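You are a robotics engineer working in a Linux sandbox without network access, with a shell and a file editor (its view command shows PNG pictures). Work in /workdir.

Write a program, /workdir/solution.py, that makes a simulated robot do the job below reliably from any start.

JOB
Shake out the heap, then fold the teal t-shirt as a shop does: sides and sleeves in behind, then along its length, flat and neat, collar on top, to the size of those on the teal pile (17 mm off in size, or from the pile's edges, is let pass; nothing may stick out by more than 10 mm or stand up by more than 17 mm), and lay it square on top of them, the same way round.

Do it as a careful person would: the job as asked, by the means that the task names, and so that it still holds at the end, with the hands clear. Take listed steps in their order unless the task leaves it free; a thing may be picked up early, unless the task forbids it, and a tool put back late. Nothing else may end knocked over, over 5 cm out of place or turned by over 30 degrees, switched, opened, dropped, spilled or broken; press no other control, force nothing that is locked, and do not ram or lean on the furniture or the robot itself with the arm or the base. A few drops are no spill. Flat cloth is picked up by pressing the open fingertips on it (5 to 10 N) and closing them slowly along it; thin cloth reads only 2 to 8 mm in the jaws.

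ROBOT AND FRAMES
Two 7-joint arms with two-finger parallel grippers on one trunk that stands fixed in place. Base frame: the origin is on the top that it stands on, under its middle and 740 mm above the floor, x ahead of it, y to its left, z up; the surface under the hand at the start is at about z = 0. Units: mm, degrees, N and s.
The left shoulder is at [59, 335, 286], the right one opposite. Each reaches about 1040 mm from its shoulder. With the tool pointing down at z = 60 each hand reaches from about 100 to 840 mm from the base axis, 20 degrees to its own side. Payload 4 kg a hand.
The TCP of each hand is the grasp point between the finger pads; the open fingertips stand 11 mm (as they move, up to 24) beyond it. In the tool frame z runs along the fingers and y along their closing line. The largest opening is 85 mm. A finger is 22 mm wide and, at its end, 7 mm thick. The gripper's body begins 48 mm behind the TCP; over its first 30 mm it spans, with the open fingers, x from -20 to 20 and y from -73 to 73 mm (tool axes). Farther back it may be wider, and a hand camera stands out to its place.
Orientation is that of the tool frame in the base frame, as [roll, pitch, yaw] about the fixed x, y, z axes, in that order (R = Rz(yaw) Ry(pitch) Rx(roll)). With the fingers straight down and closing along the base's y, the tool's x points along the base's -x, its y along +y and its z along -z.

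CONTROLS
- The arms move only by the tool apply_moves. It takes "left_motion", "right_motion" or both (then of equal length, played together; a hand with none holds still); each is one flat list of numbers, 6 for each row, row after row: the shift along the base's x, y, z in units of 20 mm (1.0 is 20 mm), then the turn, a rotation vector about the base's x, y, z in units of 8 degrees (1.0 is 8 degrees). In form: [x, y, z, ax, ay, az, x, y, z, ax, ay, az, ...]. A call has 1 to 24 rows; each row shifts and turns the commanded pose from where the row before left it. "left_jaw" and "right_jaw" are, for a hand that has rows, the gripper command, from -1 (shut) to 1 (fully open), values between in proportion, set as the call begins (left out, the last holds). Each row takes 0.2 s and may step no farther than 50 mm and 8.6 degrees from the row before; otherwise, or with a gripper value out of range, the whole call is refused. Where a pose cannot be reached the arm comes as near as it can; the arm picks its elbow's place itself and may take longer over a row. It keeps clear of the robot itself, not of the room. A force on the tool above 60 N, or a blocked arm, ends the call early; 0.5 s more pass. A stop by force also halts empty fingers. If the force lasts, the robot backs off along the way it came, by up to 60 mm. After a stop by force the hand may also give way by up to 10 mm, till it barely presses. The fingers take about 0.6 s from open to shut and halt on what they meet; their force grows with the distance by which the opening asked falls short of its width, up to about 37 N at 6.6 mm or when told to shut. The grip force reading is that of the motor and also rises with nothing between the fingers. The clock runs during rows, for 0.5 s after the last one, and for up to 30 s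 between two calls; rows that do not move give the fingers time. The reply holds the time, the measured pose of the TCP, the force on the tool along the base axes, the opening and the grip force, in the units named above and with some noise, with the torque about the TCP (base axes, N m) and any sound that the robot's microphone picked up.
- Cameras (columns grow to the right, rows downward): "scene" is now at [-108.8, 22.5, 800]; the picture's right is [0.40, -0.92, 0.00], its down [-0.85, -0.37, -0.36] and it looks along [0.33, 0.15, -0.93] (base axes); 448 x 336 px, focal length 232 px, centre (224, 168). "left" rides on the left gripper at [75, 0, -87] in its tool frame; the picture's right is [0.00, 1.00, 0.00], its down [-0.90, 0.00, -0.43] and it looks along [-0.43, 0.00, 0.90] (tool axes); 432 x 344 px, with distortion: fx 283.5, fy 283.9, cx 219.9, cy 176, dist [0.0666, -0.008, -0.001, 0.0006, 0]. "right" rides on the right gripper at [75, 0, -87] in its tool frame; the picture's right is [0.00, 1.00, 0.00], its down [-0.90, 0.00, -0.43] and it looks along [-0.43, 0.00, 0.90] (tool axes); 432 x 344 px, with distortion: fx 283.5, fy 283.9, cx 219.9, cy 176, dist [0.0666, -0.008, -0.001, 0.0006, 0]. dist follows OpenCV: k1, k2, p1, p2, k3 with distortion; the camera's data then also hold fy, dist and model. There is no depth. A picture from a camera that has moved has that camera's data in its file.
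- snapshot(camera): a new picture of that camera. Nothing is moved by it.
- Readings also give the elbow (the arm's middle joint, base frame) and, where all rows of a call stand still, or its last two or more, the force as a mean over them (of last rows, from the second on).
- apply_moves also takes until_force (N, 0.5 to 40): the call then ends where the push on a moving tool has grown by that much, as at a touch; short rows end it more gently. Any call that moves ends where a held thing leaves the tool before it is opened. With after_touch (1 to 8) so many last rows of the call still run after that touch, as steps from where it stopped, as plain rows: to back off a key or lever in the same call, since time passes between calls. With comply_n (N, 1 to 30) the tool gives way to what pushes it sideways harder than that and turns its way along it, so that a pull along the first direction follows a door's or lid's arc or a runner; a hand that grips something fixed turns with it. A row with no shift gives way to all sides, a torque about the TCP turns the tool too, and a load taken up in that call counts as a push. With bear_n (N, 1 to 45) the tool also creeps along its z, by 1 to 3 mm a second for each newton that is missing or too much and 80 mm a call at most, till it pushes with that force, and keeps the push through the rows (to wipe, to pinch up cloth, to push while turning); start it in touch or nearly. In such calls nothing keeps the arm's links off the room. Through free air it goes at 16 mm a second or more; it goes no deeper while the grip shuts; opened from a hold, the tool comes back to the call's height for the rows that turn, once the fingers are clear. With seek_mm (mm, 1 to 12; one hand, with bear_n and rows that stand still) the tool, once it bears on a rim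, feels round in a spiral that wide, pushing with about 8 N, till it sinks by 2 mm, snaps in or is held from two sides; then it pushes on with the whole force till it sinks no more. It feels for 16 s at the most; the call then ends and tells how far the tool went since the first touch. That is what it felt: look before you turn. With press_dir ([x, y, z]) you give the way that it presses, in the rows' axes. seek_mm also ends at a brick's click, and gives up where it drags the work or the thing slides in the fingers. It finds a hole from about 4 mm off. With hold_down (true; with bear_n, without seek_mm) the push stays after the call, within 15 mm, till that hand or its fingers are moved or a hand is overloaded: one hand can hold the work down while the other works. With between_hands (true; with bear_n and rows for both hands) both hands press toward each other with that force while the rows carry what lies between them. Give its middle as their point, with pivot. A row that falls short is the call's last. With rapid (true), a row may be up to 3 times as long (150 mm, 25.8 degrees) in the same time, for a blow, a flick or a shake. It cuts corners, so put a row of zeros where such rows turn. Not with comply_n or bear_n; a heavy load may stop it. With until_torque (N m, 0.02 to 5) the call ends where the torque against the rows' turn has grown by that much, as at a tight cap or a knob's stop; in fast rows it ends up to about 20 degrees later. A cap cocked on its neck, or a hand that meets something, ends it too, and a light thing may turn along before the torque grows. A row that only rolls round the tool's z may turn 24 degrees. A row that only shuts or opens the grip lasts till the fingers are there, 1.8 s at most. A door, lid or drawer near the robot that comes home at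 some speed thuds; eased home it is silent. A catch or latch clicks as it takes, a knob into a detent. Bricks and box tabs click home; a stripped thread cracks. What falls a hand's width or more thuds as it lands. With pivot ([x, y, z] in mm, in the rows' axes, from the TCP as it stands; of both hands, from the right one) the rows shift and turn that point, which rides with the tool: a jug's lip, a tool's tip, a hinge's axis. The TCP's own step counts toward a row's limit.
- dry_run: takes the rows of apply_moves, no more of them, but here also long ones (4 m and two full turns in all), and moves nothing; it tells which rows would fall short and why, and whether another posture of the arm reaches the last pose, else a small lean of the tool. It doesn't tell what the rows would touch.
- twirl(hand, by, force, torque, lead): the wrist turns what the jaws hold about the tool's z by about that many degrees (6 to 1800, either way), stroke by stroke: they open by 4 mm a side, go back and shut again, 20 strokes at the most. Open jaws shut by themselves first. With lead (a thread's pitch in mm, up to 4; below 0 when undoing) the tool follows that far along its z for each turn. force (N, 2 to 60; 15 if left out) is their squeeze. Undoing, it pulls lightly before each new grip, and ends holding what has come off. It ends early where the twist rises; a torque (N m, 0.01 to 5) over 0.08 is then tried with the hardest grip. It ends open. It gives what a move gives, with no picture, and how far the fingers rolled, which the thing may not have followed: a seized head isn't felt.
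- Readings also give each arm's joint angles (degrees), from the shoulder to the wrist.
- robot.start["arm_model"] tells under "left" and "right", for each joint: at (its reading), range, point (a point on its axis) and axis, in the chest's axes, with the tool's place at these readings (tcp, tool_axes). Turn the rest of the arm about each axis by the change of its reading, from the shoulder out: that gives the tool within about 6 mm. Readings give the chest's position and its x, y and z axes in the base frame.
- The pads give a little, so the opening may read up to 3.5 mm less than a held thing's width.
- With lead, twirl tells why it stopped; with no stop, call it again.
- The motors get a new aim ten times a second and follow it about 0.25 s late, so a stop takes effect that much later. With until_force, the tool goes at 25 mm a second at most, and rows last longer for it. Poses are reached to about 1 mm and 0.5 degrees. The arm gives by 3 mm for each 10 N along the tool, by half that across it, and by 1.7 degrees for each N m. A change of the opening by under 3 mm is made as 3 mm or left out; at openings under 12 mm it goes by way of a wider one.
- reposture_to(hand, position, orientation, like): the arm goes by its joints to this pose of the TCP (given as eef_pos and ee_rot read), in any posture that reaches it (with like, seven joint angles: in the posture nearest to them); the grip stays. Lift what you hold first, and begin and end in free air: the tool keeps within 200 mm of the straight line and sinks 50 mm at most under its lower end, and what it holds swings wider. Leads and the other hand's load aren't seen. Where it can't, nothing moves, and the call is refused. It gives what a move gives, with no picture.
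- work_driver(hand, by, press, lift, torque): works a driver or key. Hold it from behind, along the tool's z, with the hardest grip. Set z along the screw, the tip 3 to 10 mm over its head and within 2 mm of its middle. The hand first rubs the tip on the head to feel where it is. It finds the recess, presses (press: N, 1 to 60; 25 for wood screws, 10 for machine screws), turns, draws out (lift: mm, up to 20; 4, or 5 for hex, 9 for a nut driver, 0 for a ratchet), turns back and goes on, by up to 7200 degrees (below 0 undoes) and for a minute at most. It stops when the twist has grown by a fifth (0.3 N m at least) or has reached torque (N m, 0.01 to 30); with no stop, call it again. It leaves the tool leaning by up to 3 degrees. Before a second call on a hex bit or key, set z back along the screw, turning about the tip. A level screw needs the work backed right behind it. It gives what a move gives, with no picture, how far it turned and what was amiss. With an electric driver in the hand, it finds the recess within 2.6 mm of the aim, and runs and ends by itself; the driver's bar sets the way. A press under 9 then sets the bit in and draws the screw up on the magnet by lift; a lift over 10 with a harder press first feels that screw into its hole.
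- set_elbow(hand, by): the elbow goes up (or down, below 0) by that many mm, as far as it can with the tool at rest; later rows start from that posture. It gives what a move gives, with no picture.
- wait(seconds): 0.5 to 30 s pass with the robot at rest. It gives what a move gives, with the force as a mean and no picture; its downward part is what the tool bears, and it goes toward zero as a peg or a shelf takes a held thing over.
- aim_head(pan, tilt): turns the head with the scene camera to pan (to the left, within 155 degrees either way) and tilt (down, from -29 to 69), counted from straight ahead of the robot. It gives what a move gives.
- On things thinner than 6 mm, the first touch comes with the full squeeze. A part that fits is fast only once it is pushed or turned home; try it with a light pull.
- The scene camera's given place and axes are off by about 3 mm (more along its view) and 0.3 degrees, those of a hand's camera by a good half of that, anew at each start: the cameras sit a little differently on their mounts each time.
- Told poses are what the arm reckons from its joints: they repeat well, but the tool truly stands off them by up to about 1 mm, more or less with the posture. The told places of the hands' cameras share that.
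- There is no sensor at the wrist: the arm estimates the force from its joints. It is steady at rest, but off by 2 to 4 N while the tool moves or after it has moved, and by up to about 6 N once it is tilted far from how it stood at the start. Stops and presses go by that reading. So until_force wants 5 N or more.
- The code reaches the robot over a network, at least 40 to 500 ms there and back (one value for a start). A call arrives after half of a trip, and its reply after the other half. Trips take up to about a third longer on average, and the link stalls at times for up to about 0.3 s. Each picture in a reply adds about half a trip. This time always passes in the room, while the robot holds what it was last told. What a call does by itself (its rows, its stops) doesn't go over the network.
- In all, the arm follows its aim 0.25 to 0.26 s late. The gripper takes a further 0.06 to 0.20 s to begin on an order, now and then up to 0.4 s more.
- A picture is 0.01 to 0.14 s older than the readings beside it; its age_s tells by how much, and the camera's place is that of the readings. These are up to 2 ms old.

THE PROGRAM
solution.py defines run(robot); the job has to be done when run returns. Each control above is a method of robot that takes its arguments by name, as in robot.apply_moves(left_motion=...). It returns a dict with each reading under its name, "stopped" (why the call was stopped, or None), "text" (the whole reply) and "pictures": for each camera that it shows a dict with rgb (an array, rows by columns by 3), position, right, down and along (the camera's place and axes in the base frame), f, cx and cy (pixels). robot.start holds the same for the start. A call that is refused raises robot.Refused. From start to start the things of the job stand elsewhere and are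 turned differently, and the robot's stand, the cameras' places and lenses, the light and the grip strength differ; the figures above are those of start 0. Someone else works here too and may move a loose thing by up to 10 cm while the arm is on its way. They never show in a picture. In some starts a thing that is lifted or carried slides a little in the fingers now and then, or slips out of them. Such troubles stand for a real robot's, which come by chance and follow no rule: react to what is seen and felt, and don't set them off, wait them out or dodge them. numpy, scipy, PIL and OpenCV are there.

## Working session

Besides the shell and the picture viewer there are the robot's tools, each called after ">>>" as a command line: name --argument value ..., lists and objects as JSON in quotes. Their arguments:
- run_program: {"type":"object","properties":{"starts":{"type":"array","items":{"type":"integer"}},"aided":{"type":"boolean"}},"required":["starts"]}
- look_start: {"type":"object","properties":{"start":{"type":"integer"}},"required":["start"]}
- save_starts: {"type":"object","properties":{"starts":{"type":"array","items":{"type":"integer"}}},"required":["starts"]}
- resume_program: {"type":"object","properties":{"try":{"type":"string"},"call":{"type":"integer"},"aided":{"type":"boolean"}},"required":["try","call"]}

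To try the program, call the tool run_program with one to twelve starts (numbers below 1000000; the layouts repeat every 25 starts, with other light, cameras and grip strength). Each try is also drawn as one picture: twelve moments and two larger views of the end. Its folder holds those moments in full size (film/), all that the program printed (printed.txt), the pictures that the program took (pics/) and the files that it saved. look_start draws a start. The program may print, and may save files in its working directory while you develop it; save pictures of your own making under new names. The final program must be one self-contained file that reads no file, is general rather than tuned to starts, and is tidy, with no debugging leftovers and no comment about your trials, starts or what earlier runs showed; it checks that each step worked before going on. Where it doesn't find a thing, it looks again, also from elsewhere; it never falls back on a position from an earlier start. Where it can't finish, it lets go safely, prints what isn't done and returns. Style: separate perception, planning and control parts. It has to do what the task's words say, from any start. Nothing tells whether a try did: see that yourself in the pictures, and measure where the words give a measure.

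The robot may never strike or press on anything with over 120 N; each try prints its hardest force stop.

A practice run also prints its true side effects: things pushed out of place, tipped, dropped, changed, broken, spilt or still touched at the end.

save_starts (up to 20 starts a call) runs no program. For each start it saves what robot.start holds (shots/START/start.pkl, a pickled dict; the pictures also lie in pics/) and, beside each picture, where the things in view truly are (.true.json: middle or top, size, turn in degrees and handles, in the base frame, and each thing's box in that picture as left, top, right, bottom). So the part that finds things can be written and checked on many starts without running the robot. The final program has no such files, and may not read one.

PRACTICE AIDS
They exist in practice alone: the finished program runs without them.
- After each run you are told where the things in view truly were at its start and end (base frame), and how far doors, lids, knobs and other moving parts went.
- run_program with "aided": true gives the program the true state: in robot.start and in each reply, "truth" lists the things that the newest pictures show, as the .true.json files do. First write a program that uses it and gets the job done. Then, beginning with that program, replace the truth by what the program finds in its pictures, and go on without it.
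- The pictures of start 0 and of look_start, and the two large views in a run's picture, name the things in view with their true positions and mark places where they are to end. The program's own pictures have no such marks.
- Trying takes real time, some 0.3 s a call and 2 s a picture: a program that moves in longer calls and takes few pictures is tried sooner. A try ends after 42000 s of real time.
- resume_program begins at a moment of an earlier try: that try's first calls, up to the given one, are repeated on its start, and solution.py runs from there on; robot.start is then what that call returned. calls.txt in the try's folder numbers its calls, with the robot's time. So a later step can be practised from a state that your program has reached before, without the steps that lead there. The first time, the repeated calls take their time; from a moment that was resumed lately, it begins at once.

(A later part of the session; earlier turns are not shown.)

View /tmp/m.png

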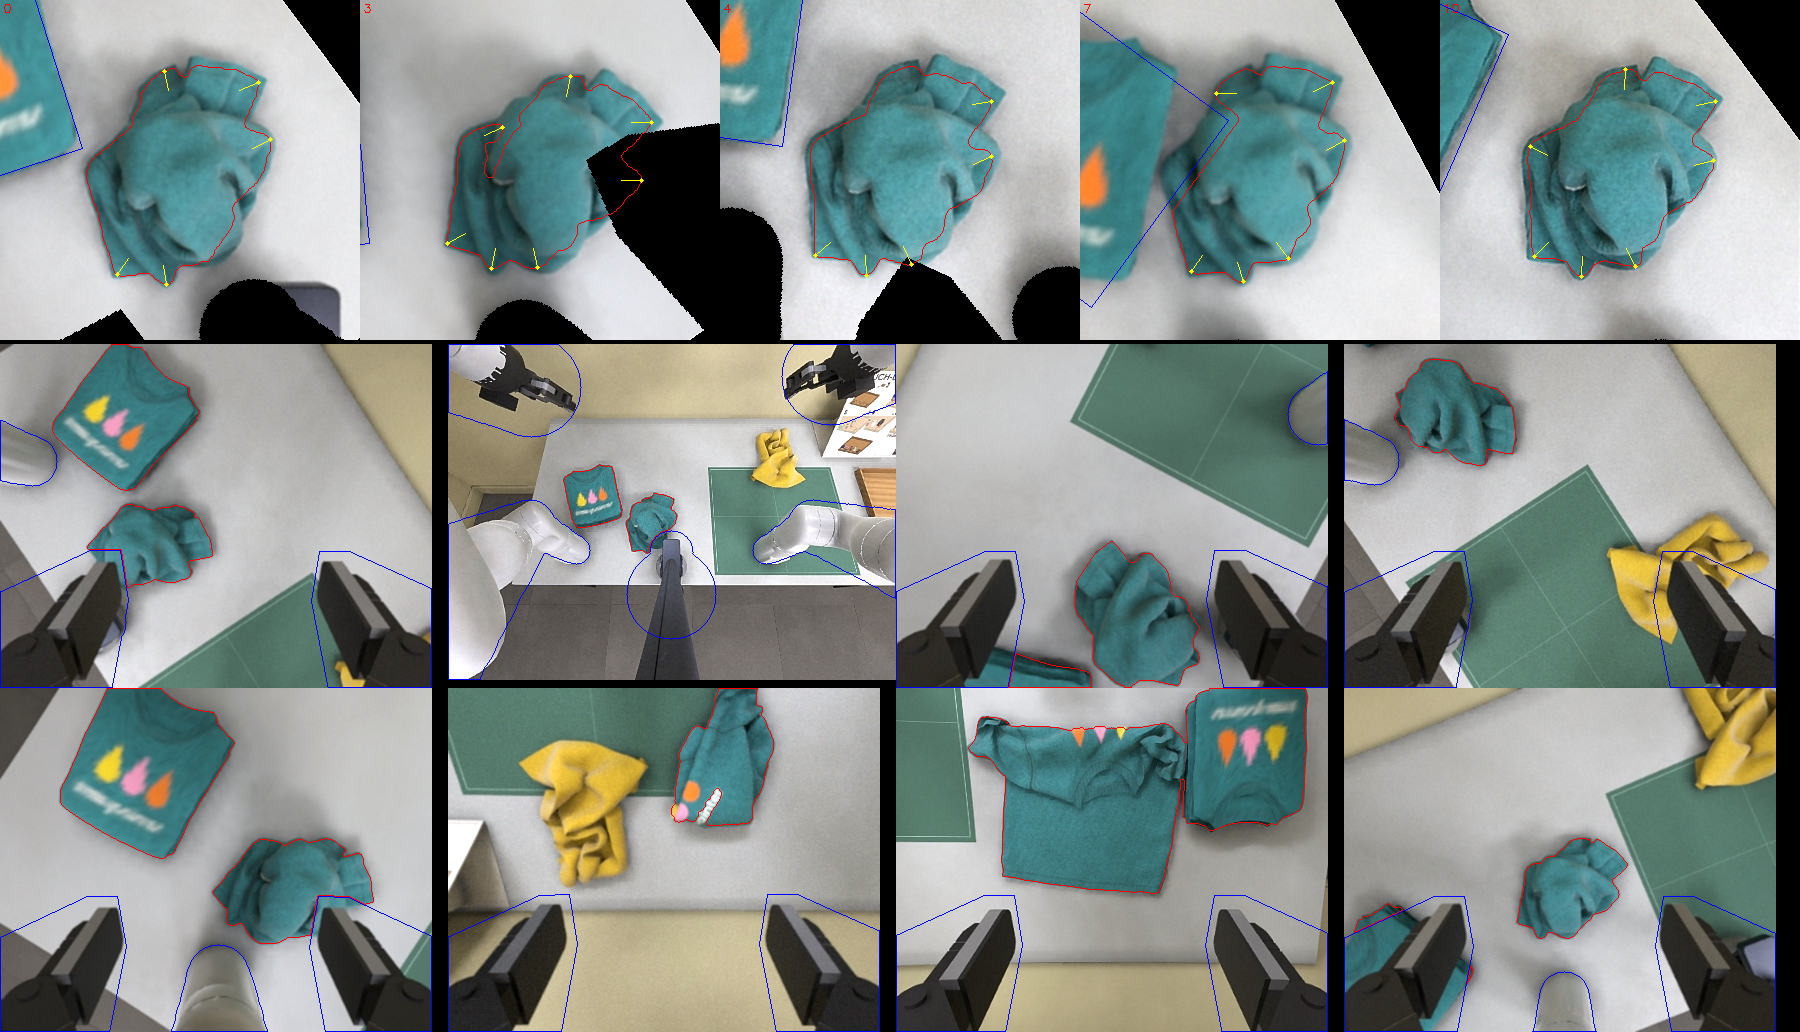

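```bash
cd /workdir; ls; ls dev dev/src runs; cat dev/build.sh; cat dev/src/a_head.py
```

```text
dev
pics
runs
shots
solution.py
start0
dev:
build.sh
e1.py
e2.py
e3.py
e4.py
e5.py
geo.py
hook.py
lib.py
show.py
src
tl.py
tops.py

dev/src:
a_head.py
b_see.py
c_plan.py
d_control.py

runs:
002_start1
003_start2
004_start2
005_start10
005_start11
005_start2
005_start5
006_start7
007_start0
007_start1
007_start10
007_start12
007_start13
007_start14
007_start3
007_start4
007_start6
007_start7
#!/bin/bash
cd /workdir; if [ -n "$1" ]; then cat dev/src/*.py dev/hook.py "$@" > solution.py; else cat dev/src/*.py > solution.py; fi; python3 -c "import solution" && date
"""Shake out a heaped t-shirt, fold it as a shop does and lay it on the pile.

Lengths are in mm and angles in degrees, in the robot's base frame.
"""
import itertools
from dataclasses import dataclass

import cv2
import numpy as np
from scipy import ndimage
from scipy.spatial.transform import Rotation

HANDS = ("left", "right")
SIDE = {"left": 1, "right": -1}
OTHER = {"left": "right", "right": "left"}
SHOULDER = {"left": np.array([60.0, 330.0, 286.0]), "right": np.array([60.0, -330.0, 286.0])}
WRIST_TO_TCP = 310.0
CAMERA_ON_TOOL = np.array([75.0, 0.0, -87.0])
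CAMERA_TILT = 25.5
WIDE_OPEN = 85.0


class Setback(Exception):
    """A step did not give what it should."""


def unit(v):
    v = np.asarray(v, float)
    return v / max(np.linalg.norm(v), 1e-9)


def heading(angle):
    return np.array([np.cos(np.radians(angle)), np.sin(np.radians(angle))])


def bearing(v):
    return float(np.degrees(np.arctan2(v[1], v[0])))


def left_of(v):
    return np.array([-v[1], v[0]])


def wrap(angle):
    return (angle + 180.0) % 360.0 - 180.0


def distance(a, b):
    return float(np.linalg.norm(np.asarray(a, float) - b))


# A pose is [x, y, z, yaw, lean_x, lean_y]. The yaw is counted on through full
# turns, and the lean is the way in which the fingers point off the vertical.
FINGERS_DOWN = Rotation.from_euler("xyz", [180, 0, 180], degrees=True)


def pose(xy, z, yaw, lean=(0.0, 0.0)):
    return np.array([xy[0], xy[1], z, yaw, lean[0], lean[1]], float)


def leaning(lean):
    return Rotation.from_rotvec([lean[1], -lean[0], 0.0], degrees=True)


def rotation_of(p):
    return leaning(p[4:]) * Rotation.from_euler("z", p[3], degrees=True) * FINGERS_DOWN


def shifted(p, xy=(0.0, 0.0), z=0.0):
    return p + np.array([xy[0], xy[1], z, 0.0, 0.0, 0.0])


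def wrist_of(p):
    return p[:3] - WRIST_TO_TCP * leaning(p[4:]).apply([0.0, 0.0, -1.0])
```

```bash
cd /workdir; cat dev/src/b_see.py
```

```text
# --------------------------------------------------------------------------
# Perception
# --------------------------------------------------------------------------

CELL = 2.0
MAP_ORIGIN = np.array([-60.0, -720.0])
MAP_SHAPE = (390, 770)
MAP_XY = MAP_ORIGIN + CELL * np.stack(np.indices(MAP_SHAPE), axis=-1)
TEAL_ON_TABLE = 0.22
TEAL_ON_GREEN = 0.34


def disc(radius):
    size = 2 * int(round(radius / CELL)) + 1
    return cv2.getStructuringElement(cv2.MORPH_ELLIPSE, (size, size))


def grown(mask, by):
    operation = cv2.dilate if by > 0 else cv2.erode
    return operation(mask.astype(np.uint8), disc(abs(by))) > 0


def cells(xy):
    index = np.round((np.asarray(xy) - MAP_ORIGIN) / CELL).astype(int)
    return tuple(np.clip(index[..., k], 0, MAP_SHAPE[k] - 1) for k in (0, 1))


def area_of(mask):
    return float(mask.sum()) * CELL ** 2


def polygon_mask(corners):
    mask = np.zeros(MAP_SHAPE, np.uint8)
    cv2.fillPoly(mask, [np.round((np.asarray(corners) - MAP_ORIGIN) / CELL).astype(np.int32)[:, ::-1]], 1)
    return mask > 0


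def largest_part(mask):
    labels, count = ndimage.label(mask)
    if count == 0:
        return mask
    return labels == 1 + np.argmax(np.bincount(labels.ravel())[1:])


def tip_length(opening):
    """How far the fingertips stand beyond the TCP."""
    link = 57.0
    return 24.0 - 0.93 * (link - np.sqrt(link ** 2 - (opening / 2.0 - 5.0) ** 2))


class View:
    """One picture, white-balanced on the table, with the robot masked out."""

    def __init__(self, picture, camera, state):
        self.place = np.array(picture["position"], float)
        self.axes = np.array([picture["right"], picture["down"], picture["along"]], float)
        self.lens = np.array([[picture["f"], 0, picture["cx"] - 0.5],
                              [0, picture.get("fy", picture["f"]), picture["cy"] - 0.5], [0, 0, 1]])
        self.distortion = np.array(picture.get("dist", np.zeros(5)), float)
        self.camera = camera
        raw = np.asarray(picture["rgb"], np.float32)
        self.hidden = self.robot_mask(raw.shape[:2], state)
        self.rgb = raw / self.white(raw)
        red, green, blue = np.moveaxis(cv2.GaussianBlur(self.rgb, (0, 0), 0.7), -1, 0)
        green = green + 0.02
        self.teal = (blue - red) / green
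        self.red, self.blue, self.bright = red / green, blue / green, green
        self.cloth = self.with_print(self.teal_pixels())

    def teal_pixels(self):
        """Next to the green mat the colour has to be clearer than next to the grey table."""
        smooth = cv2.blur(self.teal, (5, 5))
        green = (smooth > 0.08) & (smooth < 0.27) & (cv2.blur(self.blue, (5, 5)) < 0.935) & (self.bright > 0.2)
        green = ndimage.binary_dilation(ndimage.binary_opening(green, np.ones((7, 7))), iterations=6)
        teal = (self.teal > np.where(green, TEAL_ON_GREEN, TEAL_ON_TABLE)) & ~self.hidden
        return teal & ndimage.binary_dilation(ndimage.binary_opening(smooth > TEAL_ON_GREEN), iterations=4)

    def with_print(self, teal):
        """Adds to the teal the patches of print that lie in it or on its edge."""
        printed = (self.bright > 0.2) & ((self.red > 1.3) | (self.blue < 0.6) | (self.red > 1.15) & (self.blue > 0.95))
        patches, count = ndimage.label(ndimage.binary_dilation(printed & ~self.hidden, iterations=3))
        cloth = teal.copy()
        for label, box in enumerate(ndimage.find_objects(patches), 1):
            box = tuple(slice(max(side.start - 3, 0), side.stop + 3) for side in box)
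            patch = patches[box] == label
            rim = ndimage.binary_dilation(patch, iterations=2) & ~patch & ~self.hidden[box]
            if rim.any() and teal[box][rim].mean() > 0.45:
                cloth[box] |= ndimage.binary_erosion(patch, iterations=2)
        cloth = cv2.morphologyEx(cloth.astype(np.uint8), cv2.MORPH_CLOSE, np.ones((3, 3), np.uint8))
        return ndimage.binary_fill_holes(cloth)

    def white(self, raw):
        pixels = cv2.blur(raw, (5, 5))[~self.hidden][::5] + 1.0
        red, blue = pixels[:, 0] / pixels[:, 1], pixels[:, 2] / pixels[:, 1]
        grey = pixels[(abs(red - 1.04) < 0.1) & (abs(blue - 0.95) < 0.11) & (pixels[:, 1] > 60)]
        if len(grey) < 200:
            return np.array([1.04, 1.0, 0.95], np.float32) * 1.5 * np.median(pixels[:, 1])
        blue = grey[:, 2] / grey[:, 1]
        grey = grey[blue > np.percentile(blue, 75) - 0.05]
        return np.median(grey[grey[:, 1] >= np.median(grey[:, 1])], axis=0)

    def project(self, points):
        x, y, depth = np.moveaxis((np.asarray(points, float) - self.place) @ self.axes.T, -1, 0)
        ahead = depth > 5.0
        x, y = x / np.maximum(depth, 5.0), y / np.maximum(depth, 5.0)
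        k1, k2, p1, p2, k3 = self.distortion
        r2 = np.minimum(x * x + y * y, 3.0)
        scale = 1 + r2 * (k1 + r2 * (k2 + r2 * k3))
        u = x * scale + 2 * p1 * x * y + p2 * (r2 + 2 * x * x)
        v = y * scale + 2 * p2 * x * y + p1 * (r2 + 2 * y * y)
        pixels = np.stack([u, v], axis=-1) * self.lens.diagonal()[:2] + self.lens[:2, 2]
        return np.where(ahead[..., None], np.clip(pixels, -3000, 3000), -3000.0)

    def rays(self, pixels):
        flat = cv2.undistortPoints(np.array(pixels, float).reshape(-1, 1, 2), self.lens, self.distortion)[:, 0]
        return np.c_[flat, np.ones(len(flat))] @ self.axes

    def at_height(self, pixels, z):
        rays = self.rays(pixels)
        return self.place[:2] + rays[:, :2] * (z - self.place[2]) / rays[:, 2:]

    def robot_mask(self, shape, state):
        mask = np.zeros(shape, np.uint8)
        links = [([0, 0, 0], [0, 0, 10], 52), ([0, 0, 0], [-10, 0, 330], 46), ([-10, 0, 330], [-100, 0, 650], 28)]
        for hand in HANDS:
            tcp = np.array(state[hand + "_eef_pos"], float)
            turn = Rotation.from_euler("xyz", state[hand + "_ee_rot"], degrees=True)
            wrist, elbow = tcp + turn.apply([0, 0, -WRIST_TO_TCP]), state[hand + "_elbow"]
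            links += [(SHOULDER[hand] * [1, 1, 0], SHOULDER[hand], 50), (SHOULDER[hand], elbow, 62)]
            if hand != self.camera:
                links += [(elbow, wrist, 58), (wrist, tcp + turn.apply([0, 0, -50]), 90)]
                continue
            opening = state[hand + "_grip_width"]
            inner, tip = opening / 2.0 - 2.0, tip_length(opening) + 2.0
            outline = [(13, inner, tip), (13, inner + 12, tip), (20, inner + 26, tip - 38),
                       (13, inner, tip - 42), (21, inner + 36, -48), (21, inner - 8, -48)]
            for side in (-1, 1):
                corners = [(sign * x, side * y, z) for x, y, z in outline for sign in (-1, 1)]
                pixels = self.project(tcp + turn.apply(corners)).astype(np.int32)
                cv2.fillConvexPoly(mask, cv2.convexHull(pixels), 1)
        for start, end, radius in links:
            balls = np.linspace(start, end, 16)
            depths = (balls - self.place) @ self.axes[2]
            for pixel, depth in zip(self.project(balls), depths):
                if depth > radius:
                    cv2.circle(mask, (int(pixel[0]), int(pixel[1])), int(self.lens[0, 0] * radius / depth), 1, -1)
        return mask > 0

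    def on_plane(self, z, *layers):
        """Maps layers of the picture onto a level plane; the first result tells what is seen."""
        pixels = self.project(np.dstack([MAP_XY, np.full(MAP_SHAPE, z)])).astype(np.float32)
        maps = [cv2.remap(layer.astype(np.float32), pixels, None, cv2.INTER_LINEAR)
                for layer in (~self.hidden,) + layers]
        return [maps[0] > 0.99] + maps[1:]

    def print_drops(self):
        """The middles of the print's yellow, pink and orange drops: one triple for each print."""
        on_cloth = self.cloth & (self.bright > 0.3)
        colours = [(self.red > 0.95) & (self.red < 1.35) & (self.blue < 0.55),
                   (self.red > 1.15) & (self.blue > 0.95), (self.red > 1.45) & (self.blue < 0.8)]
        cut_off = ndimage.binary_dilation(self.hidden, iterations=3, border_value=1)
        found = []
        for colour in colours:
            count, labels, stats, middles = cv2.connectedComponentsWithStats((colour & on_cloth).astype(np.uint8))
            found.append([middles[i] for i in range(1, count)
                          if stats[i, cv2.CC_STAT_AREA] >= 25 and not cut_off[labels == i].any()])
        return [np.array(three) for three in itertools.product(*found)
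                if distance((three[0] + three[2]) / 2, three[1]) < 0.15 * distance(three[0], three[2]) < 20]


def teal_footprint(views, z=2.0):
    """What is teal on the table in every view that sees it, and what is seen at all."""
    seen_any, teal_all = np.zeros(MAP_SHAPE, bool), np.ones(MAP_SHAPE, bool)
    for view in views:
        seen, teal = view.on_plane(z, view.cloth)
        seen_any |= seen
        teal_all &= (teal > 0.45) | ~seen
    return seen_any & teal_all, seen_any


def teal_from_above(views, z):
    """What is teal at this height, each place taken from the view that is most nearly over it."""
    best, teal = np.full(MAP_SHAPE, np.inf), np.zeros(MAP_SHAPE, bool)
    for view in views:
        seen, level = view.on_plane(z, view.cloth)
        off = np.linalg.norm(MAP_XY - view.place[:2], axis=-1) / (view.place[2] - z)
        better = seen & (off < best)
        best[better], teal[better] = off[better], level[better] > 0.45
    return teal, np.isfinite(best)


def clutter(views):
    """Where things of a warm colour lie, which the table, the mat and the shirts have not."""
    votes, looks = np.zeros(MAP_SHAPE), np.zeros(MAP_SHAPE)
    for view in views:
        warm = (view.blue < 0.62) & (view.red > 0.95) & ~view.cloth
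        seen, share = view.on_plane(15.0, warm)
        votes += seen * share
        looks += seen
    return grown(grown((votes > 0.5 * looks) & (looks > 0), -6), 6)


def wall_distance(views):
    """Where the table ends ahead of the robot."""
    found = []
    for view in views:
        seen, blue = view.on_plane(0.0, view.blue)
        wall = seen & (blue < 0.88) & (blue > 0.62) & (abs(MAP_XY[..., 1]) < 400)
        step = ndimage.correlate1d(np.where(wall, 1.0, -1.0 * (seen & (blue > 0.88))), [-1] * 12 + [1] * 12, axis=0)
        step[MAP_XY[..., 0] < 520] = 0
        found += list(MAP_XY[step.argmax(axis=0), 0, 0][step.max(axis=0) >= 20])
    return float(np.median(found)) if len(found) > 30 else None


def outline_of(mask):
    """The outline of a part of the map, anticlockwise, with a point every CELL mm."""
    smooth = cv2.GaussianBlur(mask.astype(np.float32), (0, 0), 0.8) > 0.5
    contours, _ = cv2.findContours(smooth.astype(np.uint8), cv2.RETR_EXTERNAL, cv2.CHAIN_APPROX_NONE)
    points = MAP_ORIGIN + CELL * max(contours, key=len)[:, 0, ::-1]
    if cv2.contourArea(points.astype(np.float32), True) < 0:
        points = points[::-1]
    points = ndimage.gaussian_filter1d(np.vstack([points]), 1.0, axis=0, mode="wrap")
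    closed = np.vstack([points, points[:1]])
    along = np.r_[0, np.cumsum(np.linalg.norm(np.diff(closed, axis=0), axis=1))]
    even = np.arange(0, along[-1], CELL)
    return np.c_[np.interp(even, along, closed[:, 0]), np.interp(even, along, closed[:, 1])]


@dataclass
class Corner:
    index: int
    xy: np.ndarray
    inward: np.ndarray
    angle: float


def corners_of(outline, arm=24.0, bluntest=130.0):
    n = int(arm / CELL)
    back, ahead = np.roll(outline, n, axis=0) - outline, np.roll(outline, -n, axis=0) - outline
    angle = np.degrees(np.arctan2(back[:, 1], back[:, 0]) - np.arctan2(ahead[:, 1], ahead[:, 0])) % 360.0
    sharpest = angle == ndimage.minimum_filter1d(angle, 2 * n + 1, mode="wrap")
    return [Corner(i, outline[i], unit(unit(back[i]) + unit(ahead[i])), angle[i])
            for i in np.flatnonzero(sharpest & (angle < bluntest))]


@dataclass
class Oblong:
    """A folded shirt: `up` points to its collar."""
    middle: np.ndarray
    up: np.ndarray
    width: float
    length: float
    top: float

    def point(self, along, across):
        return self.middle + along * self.up + across * left_of(self.up)

    def mask(self, margin=0.0):
        a, b = self.length / 2 + margin, self.width / 2 + margin
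        return polygon_mask([self.point(a, b), self.point(-a, b), self.point(-a, -b), self.point(a, -b)])


def crossing(views, pixels):
    """The point nearest to the rays through these pixels."""
    matrix, vector = np.zeros((3, 3)), np.zeros(3)
    for view, pixel in zip(views, pixels):
        ray = unit(view.rays([pixel])[0])
        across = np.eye(3) - np.outer(ray, ray)
        matrix += across
        vector += across @ view.place
    return np.linalg.solve(matrix, vector)


def raised_print(views):
    """The drops of the print that lies highest, from pairs of views; None if there is none."""
    sights = [(view, drops) for view in views for drops in view.print_drops()]
    found = []
    for (a, in_a), (b, in_b) in itertools.combinations(sights, 2):
        if distance(a.place[:2], b.place[:2]) > 80:
            points = np.array([crossing((a, b), pair) for pair in zip(in_a, in_b)])
            if max(abs(a.project(points) - in_a).max(), abs(b.project(points) - in_b).max()) < 5:
                found.append(points)
    if not found:
        return None
    highest = max(points[:, 2].mean() for points in found)
    return np.mean([points for points in found if points[:, 2].mean() > highest - 20], axis=0)


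def fit_oblong(mask, inside, up, top):
    """Fits the oblong with straight sides and a straight foot that holds the point `inside`."""
    def reach(start, direction):
        steps = np.arange(0.0, 260.0, 1.0)
        return steps[np.argmin(np.r_[mask[cells(start + steps[:-1, None] * direction)], False])]

    for _ in range(3):
        left = left_of(up)
        stations = np.arange(-60.0, 61.0, 6.0)
        feet = np.array([reach(inside + s * left, -up) for s in stations])
        ahead = np.array([reach(inside + s * left, up) for s in np.arange(-70.0, 71.0, 4.0)])
        foot, head = np.median(feet), np.percentile(ahead, 90)
        stations = np.arange(20.0 - foot, head - 40.0, 5.0)
        sides = [np.array([reach(inside + s * up, sign * left) for s in stations]) for sign in (1, -1)]
        slopes = [sign * np.median((side[12:] - side[:-12]) / 60.0) for sign, side in zip((1, -1), sides)]
        on_left, on_right = np.median(sides[0]), np.median(sides[1])
        inside = inside + up * (head - foot) / 2 + left * (on_left - on_right) / 2
        up = unit(up + np.mean(slopes) * left)
    return Oblong(inside, up, on_left + on_right, head + foot, top)


def pile_in(view, drops):
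    """The top shirt of the pile, from a view straight down on it and its print's drops."""
    top = float(drops[:, 2].mean())
    mask, _ = teal_from_above([view], top - 4.0)
    return fit_oblong(mask, drops[1, :2], left_of(unit(drops[2, :2] - drops[0, :2])), top)
```

```bash
cd /workdir; cat dev/src/c_plan.py dev/src/d_control.py dev/hook.py dev/tl.py dev/show.py dev/tops.py; cat dev/e6.py dev/e7.py 2>/dev/null
```

```text
# --------------------------------------------------------------------------
# Planning
# --------------------------------------------------------------------------

def azimuth(hand, xy):
    return bearing(np.asarray(xy[:2]) - SHOULDER[hand][:2])


def in_roll_range(hand, xy, yaw):
    """The same yaw, counted so that it lies within the range of the wrist's roll."""
    out = azimuth(hand, xy)
    return out + SIDE[hand] * ((SIDE[hand] * (yaw - out)) % 360.0)


def camera_pose(hand, xy, height, yaw=None, tilt=0.0):
    """The pose that puts the hand's camera over xy, looking down or tilted by so much."""
    yaw = azimuth(hand, xy) + 180.0 if yaw is None else yaw
    p = pose(xy, height, in_roll_range(hand, xy, yaw), heading(yaw) * (tilt - CAMERA_TILT))
    p[:3] -= rotation_of(p).apply(CAMERA_ON_TOOL)
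    return p


# --------------------------------------------------------------------------
# Control
# --------------------------------------------------------------------------

class Arms:
    """Moves the hands through poses and keeps track of what was commanded."""

    def __init__(self, robot):
        self.robot = robot
        self.state = robot.start
        self.aim = {}
        self.jaws = {}
        for hand in HANDS:
            self.adopt_measured(hand)

    def position(self, hand):
        return np.array(self.state[hand + "_eef_pos"], float)

    def force(self, hand):
        return np.array(self.state[hand + "_force"], float)

    def width(self, hand):
        return float(self.state[hand + "_grip_width"])

    def adopt_measured(self, hand):
        turn = Rotation.from_euler("xyz", self.state[hand + "_ee_rot"], degrees=True)
        fingers = turn.apply([0.0, 0.0, 1.0])
        lean = unit(fingers[:2]) * np.degrees(np.arccos(np.clip(-fingers[2], -1, 1)))
        yaw = (leaning(lean).inv() * turn * FINGERS_DOWN.inv()).as_rotvec(degrees=True)[2]
        place = self.position(hand)
        roll = self.state[hand + "_joint angles"][6]
        near = azimuth(hand, place) + SIDE[hand] * (180.0 - roll)
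        self.aim[hand] = pose(place, place[2], near + wrap(yaw - near), lean)

    def call(self, control, **arguments):
        reply = getattr(self.robot, control)(**arguments)
        if "left_eef_pos" in reply:
            self.state = reply
        return reply

    def sample(self, ways, step, turn):
        """Cuts the ways of both hands into rows that are played together."""
        ways = {hand: np.vstack([self.aim[hand], way]) for hand, way in ways.items()}
        counts = 1
        for way in ways.values():
            d = np.diff(way, axis=0)
            need = np.maximum(np.linalg.norm(d[:, :3], axis=1) / step,
                              (np.abs(d[:, 3]) + np.hypot(d[:, 4], d[:, 5])) / turn)
            counts = np.maximum(counts, np.ceil(need - 1e-6).astype(int))
        return {hand: [way[0]] + [a + (b - a) * (i + 1) / n
                                  for a, b, n in zip(way, way[1:], counts) for i in range(n)]
                for hand, way in ways.items()}

    @staticmethod
    def rows(poses):
        flat = []
        for a, b in zip(poses, poses[1:]):
            turn = (rotation_of(b) * rotation_of(a).inv()).as_rotvec(degrees=True)
            flat += [float(v) for v in np.r_[(b - a)[:3] / 20.0, turn / 8.0]]
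        return flat

    def can(self, ways):
        """Whether the arms reach every pose of these ways."""
        samples = self.sample(ways, 400.0, 100.0)
        try:
            reply = self.call("dry_run", **{h + "_motion": self.rows(p[:25]) for h, p in samples.items()})
        except self.robot.Refused:
            return False
        return "short" not in reply["text"]

    def move(self, ways, step=45.0, rapid=False, jaws=None, **options):
        """Plays the ways; returns None, or why they were not completed."""
        if rapid:
            options["rapid"] = True
        samples = self.sample(ways, step, 24.0 if rapid else 8.0)
        for hand, opening in (jaws or {}).items():
            options[hand + "_jaw"] = float(np.clip(2.0 * opening / WIDE_OPEN - 1.0, -1, 1))
            self.jaws[hand] = opening
        count = len(next(iter(samples.values()))) - 1
        for first in range(0, count, 24):
            part = {hand: poses[first:first + 25] for hand, poses in samples.items()}
            reply = self.call("apply_moves", **{h + "_motion": self.rows(p) for h, p in part.items()}, **options)
            self.aim.update({hand: poses[-1].copy() for hand, poses in part.items()})
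            trouble = reply["stopped"] or ("out of reach" if "out of reach" in reply["text"] else None)
            if trouble or "bear_n" in options:
                for hand in ways:
                    self.adopt_measured(hand)
            if trouble:
                return trouble
        return None

    def travel(self, ways, jaws=None):
        return self.move(ways, step=110.0, rapid=True, jaws=jaws)

    def set_jaws(self, jaws, **options):
        return self.move({hand: self.aim[hand] for hand in jaws}, jaws=jaws, **options)

    def view(self, camera):
        picture = self.call("snapshot", camera=camera)["pictures"][camera]
        return View(picture, camera, self.state)


# ---- development hooks ----
import os, sys, time, pickle
def which(): return int(os.getcwd().split('start')[-1].split('_')[0])
class DEV: n=0; shots=0; truth=[]; tee=None; log=None; pile=None; tag=''
def log(*a):
    if DEV.log is None: DEV.log=open('log.txt','a',buffering=1)
    print(*[np.round(x,1).tolist() if isinstance(x,np.ndarray) else x for x in a],file=DEV.log)
_call=Arms.call
def _logged(s,name,**k):
    t=time.time(); rep=_call(s,name,**k); DEV.n+=1; L=s.state
    if rep.get('truth'):
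        DEV.truth=rep['truth']
        for q in DEV.truth:
            if q['name']=='teal t-shirt': DEV.tee=q
    if name=='snapshot':
        cam=k['camera']
        pickle.dump({'pic':rep['pictures'][cam],'cam':cam,'truth':rep.get('truth'),'state':{a:v for a,v in L.items() if a not in('pictures','text')}},open(f'snap_{DEV.shots:03d}_{cam}{DEV.tag}.pkl','wb'))
        q=DEV.tee if rep.get('truth') else None
        log(f'   [{DEV.n}] snap{DEV.shots}',cam,DEV.tag,*([] if not q else [np.array(q['own_corners']+[q['neck']]).astype(int).tolist(),'top',q['top_z'],'open',q['lies_open']])); DEV.shots+=1
    elif name=='dry_run':
        if 'short' in rep['text']: log(f'   [{DEV.n}] dry',rep['text'][:170])
    else:
        f=lambda h:f"{np.round(L[h+'_eef_pos']).astype(int).tolist()} F{np.round(L[h+'_force']).astype(int).tolist()} w{L[h+'_grip_width']} q7={L[h+'_joint angles'][6]:.0f}"
        extra=[l[:200] for l in rep.get('text','').split('\n') if not l.startswith(('time','left_','right_','chest','head','left joints','right joints','pictures'))]
        log(f"[{DEV.n}] t={L['time']:.1f} r={time.time()-t:.0f} L{f('left')} | R{f('right')}",*(['  !',extra] if extra else []))
    return rep
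Arms.call=_logged
def truth_of(T,name): return [t for t in T if t['name']==name]
import sys,glob,pickle,json,time
src=''.join(open(f).read() for f in sorted(glob.glob('/workdir/dev/src/*.py')))
exec(compile(src,'src','exec'))
from PIL import Image,ImageDraw
np.set_printoptions(precision=1,suppress=True,linewidth=160)
def load(run,sel=None):
    fs=sorted(glob.glob(f'/workdir/runs/{run}/snap_*.pkl'))
    if sel is not None: fs=[fs[i] for i in sel]
    out=[]
    for f in fs:
        D=pickle.load(open(f,'rb')); v=View(D['pic'],D.get('cam') or f.split('_')[-1][:-4],D['state']); v.truth=D['truth']; v.state=D['state']; v.name=f.split('/')[-1][5:-4]; out.append(v)
    return out
def sheet(ims,c,path='/tmp/m.png'):
    ims=[Image.fromarray(i) if isinstance(i,np.ndarray) else i for i in ims]
    w=max(i.width for i in ims); h=max(i.height for i in ims); c=min(c,len(ims))
    W=Image.new('RGB',(w*c,h*((len(ims)+c-1)//c)))
    for i,m in enumerate(ims): W.paste(m,(w*(i%c),h*(i//c)))
    W.save(path)
class Canvas:
    def __init__(s,views,c,hx,hy,mm=1.5,z=2,label=''):
        s.c=np.array(c[:2],float); s.h=np.array([hx,hy]); s.mm=mm
        X,Y=np.meshgrid(np.arange(c[0]+hx,c[0]-hx,-mm),np.arange(c[1]+hy,c[1]-hy,-mm),indexing='ij')
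        best=np.full(X.shape,np.inf); im=np.zeros(X.shape+(3,),np.float32)
        for v in views:
            px=v.project(np.dstack([X,Y,np.full(X.shape,z)])).astype(np.float32)
            seen=cv2.remap((~v.hidden).astype(np.float32),px,None,cv2.INTER_LINEAR)>.99
            off=np.hypot(X-v.place[0],Y-v.place[1])/(v.place[2]-z); b=seen&(off<best); best[b]=off[b]
            im[b]=cv2.remap(v.rgb.astype(np.float32),px,None,cv2.INTER_CUBIC)[b]
        s.im=np.clip(im*215,0,255).astype(np.uint8); cv2.putText(s.im,label,(3,12),0,.4,(255,0,0),1)
    def px(s,p): q=(s.c+s.h-np.asarray(p)[...,:2])/s.mm; return np.round(q[...,::-1]).astype(np.int32)
    def line(s,P,col=(255,0,0),closed=False): cv2.polylines(s.im,[s.px(np.array(P))],closed,col,1)
    def dot(s,p,col=(255,255,0),r=2): cv2.circle(s.im,tuple(int(v) for v in s.px(p)),r,col,-1)
    def box(s,o,col=(255,0,0)): s.line([o.point(a*o.length/2,b*o.width/2) for a,b in((1,1),(-1,1),(-1,-1),(1,-1))],col,True)
import sys,glob,pickle,numpy as np
from PIL import Image,ImageDraw
# usage: show.py scale cols dir:sel dir:sel ...
sc=float(sys.argv[1]); c=int(sys.argv[2]); ims=[]
for a in sys.argv[3:]:
    d,_,sel=a.partition(':'); fs=sorted(glob.glob('/workdir/runs/'+d+'/snap_*.pkl'))
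    if sel: fs=[fs[int(i)] for i in sel.split(',') if int(i)<len(fs)]
    for f in fs:
        a=pickle.load(open(f,'rb'))['pic']['rgb']; a=np.clip(a*(200/np.percentile(a,97)),0,255).astype(np.uint8)
        m=Image.fromarray(a); m=m.resize((int(m.width*sc),int(m.height*sc)),Image.LANCZOS)
        ImageDraw.Draw(m).text((4,4),d+' '+f.split('/')[-1][5:-4],fill=(255,0,0)); ims.append(m)
w,h=int(440*sc),int(344*sc); c=min(c,len(ims))
W=Image.new('RGB',(w*c,h*((len(ims)+c-1)//c)))
for i,m in enumerate(ims): W.paste(m,(w*(i%c),h*(i//c)))
W.save('/tmp/m.png')
import sys,glob,pickle,numpy as np,cv2
sys.path.insert(0,'/workdir/dev')
from geo import *
from PIL import Image,ImageDraw
# usage: tops.py mm_per_px cols halfx halfy z dir:sel ...
s=float(sys.argv[1]); c=int(sys.argv[2]); hx=int(sys.argv[3]); hy=int(sys.argv[4]); z=float(sys.argv[5]); ims=[]
for a in sys.argv[6:]:
    d,_,sel=a.partition(':'); fs=sorted(glob.glob('/workdir/runs/'+d+'/snap_*.pkl'))
    if sel: fs=[fs[int(i)] for i in sel.split(',') if -len(fs)<=int(i)<len(fs)]
    for f in fs:
        D=pickle.load(open(f,'rb')); p=D['pic']
        t=[t for t in (D['truth'] or []) if t['name']=='teal t-shirt']
        if t: cx,cy=[int(round(v/10)*10) for v in t[0]['centre'][:2]]
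        else: o=np.array(p['position']); v=np.array(p['along']); cx,cy=[int(round(q/10)*10) for q in (o-v*(o[2]-z)/v[2])[:2]]
        im=top(p,cx-hx,cx+hx,cy-hy,cy+hy,s,z); im=np.clip(im*(215/np.percentile(p['rgb'],97)),0,255).astype(np.uint8)
        if t:
            for q in t[0]['own_corners']+[t[0]['neck']]: cv2.circle(im,(int((cy+hy-q[1])/s),int((cx+hx-q[0])/s)),2,(255,255,0),-1)
        m=Image.fromarray(im); ImageDraw.Draw(m).text((4,4),f"{d} {f.split('/')[-1][5:-4]} c=({cx},{cy}) top={t[0]['top_z'] if t else ''}",fill=(255,0,0)); ims.append(m)
w,h=ims[0].size; c=min(c,len(ims))
W=Image.new('RGB',(w*c,h*((len(ims)+c-1)//c)))
for i,m in enumerate(ims): W.paste(m,(w*(i%c),h*(i//c)))
W.save('/tmp/m.png')
```

```bash
cd /workdir; cat dev/e4.py; echo -----; cat dev/e5.py; echo ------; tail -60 solution.py; cat shots/2/pics/*scene.true.json | head -c 3500
```

```text
def dry(r,**W):
    mo={}
    for h,w in W.items():
        q=[r.cmd[h]]
        for t in w:
            a=q[-1]; c=max(1,int(np.ceil(abs(t[3]-a[3])/100))) if len(W)==1 else 3
            q+=[a+(t-a)*(i+1)/c for i in range(c)]
        mo[h+'_motion']=[float(v) for u,w in zip(q,q[1:]) for v in np.r_[(w-u)[:3]/20,(rot_of(w)*rot_of(u).inv()).as_rotvec(degrees=True)/8]]
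    t=time.time()
    try: rep=r.r.dry_run(**mo)
    except r.r.Refused as e: return 'REFUSED '+str(e)
    return f"{time.time()-t:.1f}s "+str({k:v for k,v in rep.items() if k!='pictures'})
def run(robot):
    sys.stdout=open('log.txt','w',buffering=1)
    r=R(robot)
    r.go(left=P(380,200,300,90),right=P(380,-200,300,-90),rapid=True)
    for (x,y,lean) in [(172,258,25),(172,258,32),(179,391,25),(165,300,32),(100,170,20),(75,135,15),(220,330,20)]:
        a=azim('left',(x,y)); u=-np.array([np.cos(np.radians(a)),np.sin(np.radians(a))])
        for rel in (10,90,180,270):
            c=np.r_[x,y,100]-24*np.r_[u*np.sin(np.radians(lean)),0]
            w=[P(*(c+[*(-u*100),120]),a+rel,*(u*lean)),P(c[0],c[1],26,a+rel,*(u*lean))]
            print((x,y,lean,rel),dry(r,left=w)[:420])
    for yl,yr in((90,-270),(270,-270),(90,-90),(270,-90)):
      for yc in (0,135,-215):
        for ly in (0,25*np.sign(yc))[:1+(yc!=0)]:
            w=lambda s,y:[P(500,yc+s*80,200,y),P(570,yc+s*80,30,y),P(370,yc+s*80,220,y,0,ly),P(170,yc+s*80,40,y,0,ly)]
            print('hem',yl,yr,yc,ly,dry(r,left=w(1,yl),right=w(-1,yr))[:420])
-----
def run(robot):
    a=Arms(robot); T=robot.start['truth']
    heap=np.array(truth_of(T,'teal t-shirt')[0]['centre'][:2]); pile=np.array(truth_of(T,'folded teal t-shirt')[0]['centre'][:2])
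    a.call('aim_head',pan=0,tilt=69)
    for l,r in (((330,480),(300,40)),((300,230),(330,-280))):
        a.travel({'left':camera_pose('left',l,560),'right':camera_pose('right',r,560)})
        a.view('left'); a.view('right'); a.view('scene')
    for xy,h in ((pile,430),(pile+[120,0],430),(heap+[130,100],450),(heap+[-30,110],450),(heap+[100,-120],450)):
        xy=np.array([max(xy[0],170),xy[1]])
        a.travel({'left':camera_pose('left',xy,h)}); a.view('left')
------
            part = {hand: poses[first:first + 25] for hand, poses in samples.items()}
            reply = self.call("apply_moves", **{h + "_motion": self.rows(p) for h, p in part.items()}, **options)
            self.aim.update({hand: poses[-1].copy() for hand, poses in part.items()})
            trouble = reply["stopped"] or ("out of reach" if "out of reach" in reply["text"] else None)
            if trouble or "bear_n" in options:
                for hand in ways:
                    self.adopt_measured(hand)
            if trouble:
                return trouble
        return None

    def travel(self, ways, jaws=None):
        return self.move(ways, step=110.0, rapid=True, jaws=jaws)

    def set_jaws(self, jaws, **options):
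        return self.move({hand: self.aim[hand] for hand in jaws}, jaws=jaws, **options)

    def view(self, camera):
        picture = self.call("snapshot", camera=camera)["pictures"][camera]
        return View(picture, camera, self.state)


# ---- development hooks ----
import os, sys, time, pickle
def which(): return int(os.getcwd().split('start')[-1].split('_')[0])
class DEV: n=0; shots=0; truth=[]; tee=None; log=None; pile=None; tag=''
def log(*a):
    if DEV.log is None: DEV.log=open('log.txt','a',buffering=1)
    print(*[np.round(x,1).tolist() if isinstance(x,np.ndarray) else x for x in a],file=DEV.log)
_call=Arms.call
def _logged(s,name,**k):
    t=time.time(); rep=_call(s,name,**k); DEV.n+=1; L=s.state
    if rep.get('truth'):
        DEV.truth=rep['truth']
        for q in DEV.truth:
            if q['name']=='teal t-shirt': DEV.tee=q
    if name=='snapshot':
        cam=k['camera']
        pickle.dump({'pic':rep['pictures'][cam],'cam':cam,'truth':rep.get('truth'),'state':{a:v for a,v in L.items() if a not in('pictures','text')}},open(f'snap_{DEV.shots:03d}_{cam}{DEV.tag}.pkl','wb'))
        q=DEV.tee if rep.get('truth') else None
        log(f'   [{DEV.n}] snap{DEV.shots}',cam,DEV.tag,*([] if not q else [np.array(q['own_corners']+[q['neck']]).astype(int).tolist(),'top',q['top_z'],'open',q['lies_open']])); DEV.shots+=1
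    elif name=='dry_run':
        if 'short' in rep['text']: log(f'   [{DEV.n}] dry',rep['text'][:170])
    else:
        f=lambda h:f"{np.round(L[h+'_eef_pos']).astype(int).tolist()} F{np.round(L[h+'_force']).astype(int).tolist()} w{L[h+'_grip_width']} q7={L[h+'_joint angles'][6]:.0f}"
        extra=[l[:200] for l in rep.get('text','').split('\n') if not l.startswith(('time','left_','right_','chest','head','left joints','right joints','pictures'))]
        log(f"[{DEV.n}] t={L['time']:.1f} r={time.time()-t:.0f} L{f('left')} | R{f('right')}",*(['  !',extra] if extra else []))
    return rep
Arms.call=_logged
def truth_of(T,name): return [t for t in T if t['name']==name]
def run(robot):
    a=Arms(robot); T=robot.start['truth']
    heap=np.array(truth_of(T,'teal t-shirt')[0]['centre'][:2]); pile=np.array(truth_of(T,'folded teal t-shirt')[0]['centre'][:2])
    a.call('aim_head',pan=0,tilt=69)
    for l,r in (((330,480),(300,40)),((300,230),(330,-280))):
        a.travel({'left':camera_pose('left',l,560),'right':camera_pose('right',r,560)})
        a.view('left'); a.view('right'); a.view('scene')
    for xy,h in ((pile,430),(pile+[120,0],430),(heap+[130,100],450),(heap+[-30,110],450),(heap+[100,-120],450)):
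        xy=np.array([max(xy[0],170),xy[1]])
        a.travel({'left':camera_pose('left',xy,h)}); a.view('left')
{"time_s": 0.0, "things": [{"name": "teal t-shirt", "centre": [233.0, 33.0, 32.0], "corners": [[294.0, -78.0, 8.0], [337.0, 1.0, 2.0], [151.0, 124.0, 3.0], [127.0, 72.0, 4.0]], "top_z": 111.0, "own_corners": [[155.0, 20.0, 1.0], [226.0, 36.0, 1.0], [293.0, -59.0, 1.0], [170.0, 104.0, 1.0]], "lies_open": 0.21, "neck": [319.0, 20.0, 5.0], "box": [212, 150, 267, 195]}, {"name": "folded teal t-shirt", "centre": [278.0, 344.0, 52.0], "size": [189.0, 229.0, 21.0], "yaw": -95.0, "tilt": 0, "foot_top_z": [42.0, 62.0], "box": [141, 119, 197, 170]}, {"name": "folded teal t-shirt", "centre": [289.0, 338.0, 31.0], "size": [189.0, 229.0, 21.0], "yaw": -94.0, "tilt": 0, "foot_top_z": [18.0, 43.0], "box": [155, 132, 199, 170]}, {"name": "folded teal t-shirt", "centre": [283.0, 342.0, 10.0], "size": [189.0, 229.0, 21.0], "yaw": -97.0, "tilt": 0, "foot_top_z": [-2.0, 22.0], "box": [145, 137, 198, 173]}]}
```

View /workdir/start0/pics/000_scene.png

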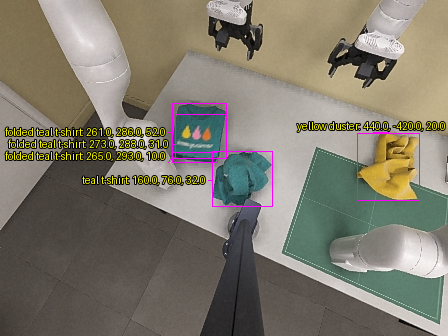

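```bash
cd /workdir; ls runs/005_start2 runs/005_start2/*/ | head -80; cat runs/005_start2/log.txt | cut -c1-260
```

```text
runs/005_start2:
calls.txt
film
film.png
pics
printed.txt
snap_00_left.pkl
snap_01_right.pkl
snap_02_scene.pkl
snap_03_scene.pkl
snap_04_left.pkl
snap_05_right.pkl
snap_06_scene.pkl
solution.py

runs/005_start2/film/:
00_0s.png
01_7s.png
02_13s.png
03_19s.png
04_19s.png
05_23s.png
06_23s.png
07_29s.png
08_35s.png
09_35s.png
10_41s.png
11_41s.png

runs/005_start2/pics/:
000_left.json
000_left.png
000_right.json
000_right.png
000_scene.json
000_scene.png
002_left.json
002_left.png
003_right.json
003_right.png
011_scene.json
011_scene.png
013_scene.json
013_scene.png
020_left.json
020_left.png
021_right.json
021_right.png
022_scene.json
022_scene.pngcat: runs/005_start2/log.txt: No such file or directory
```

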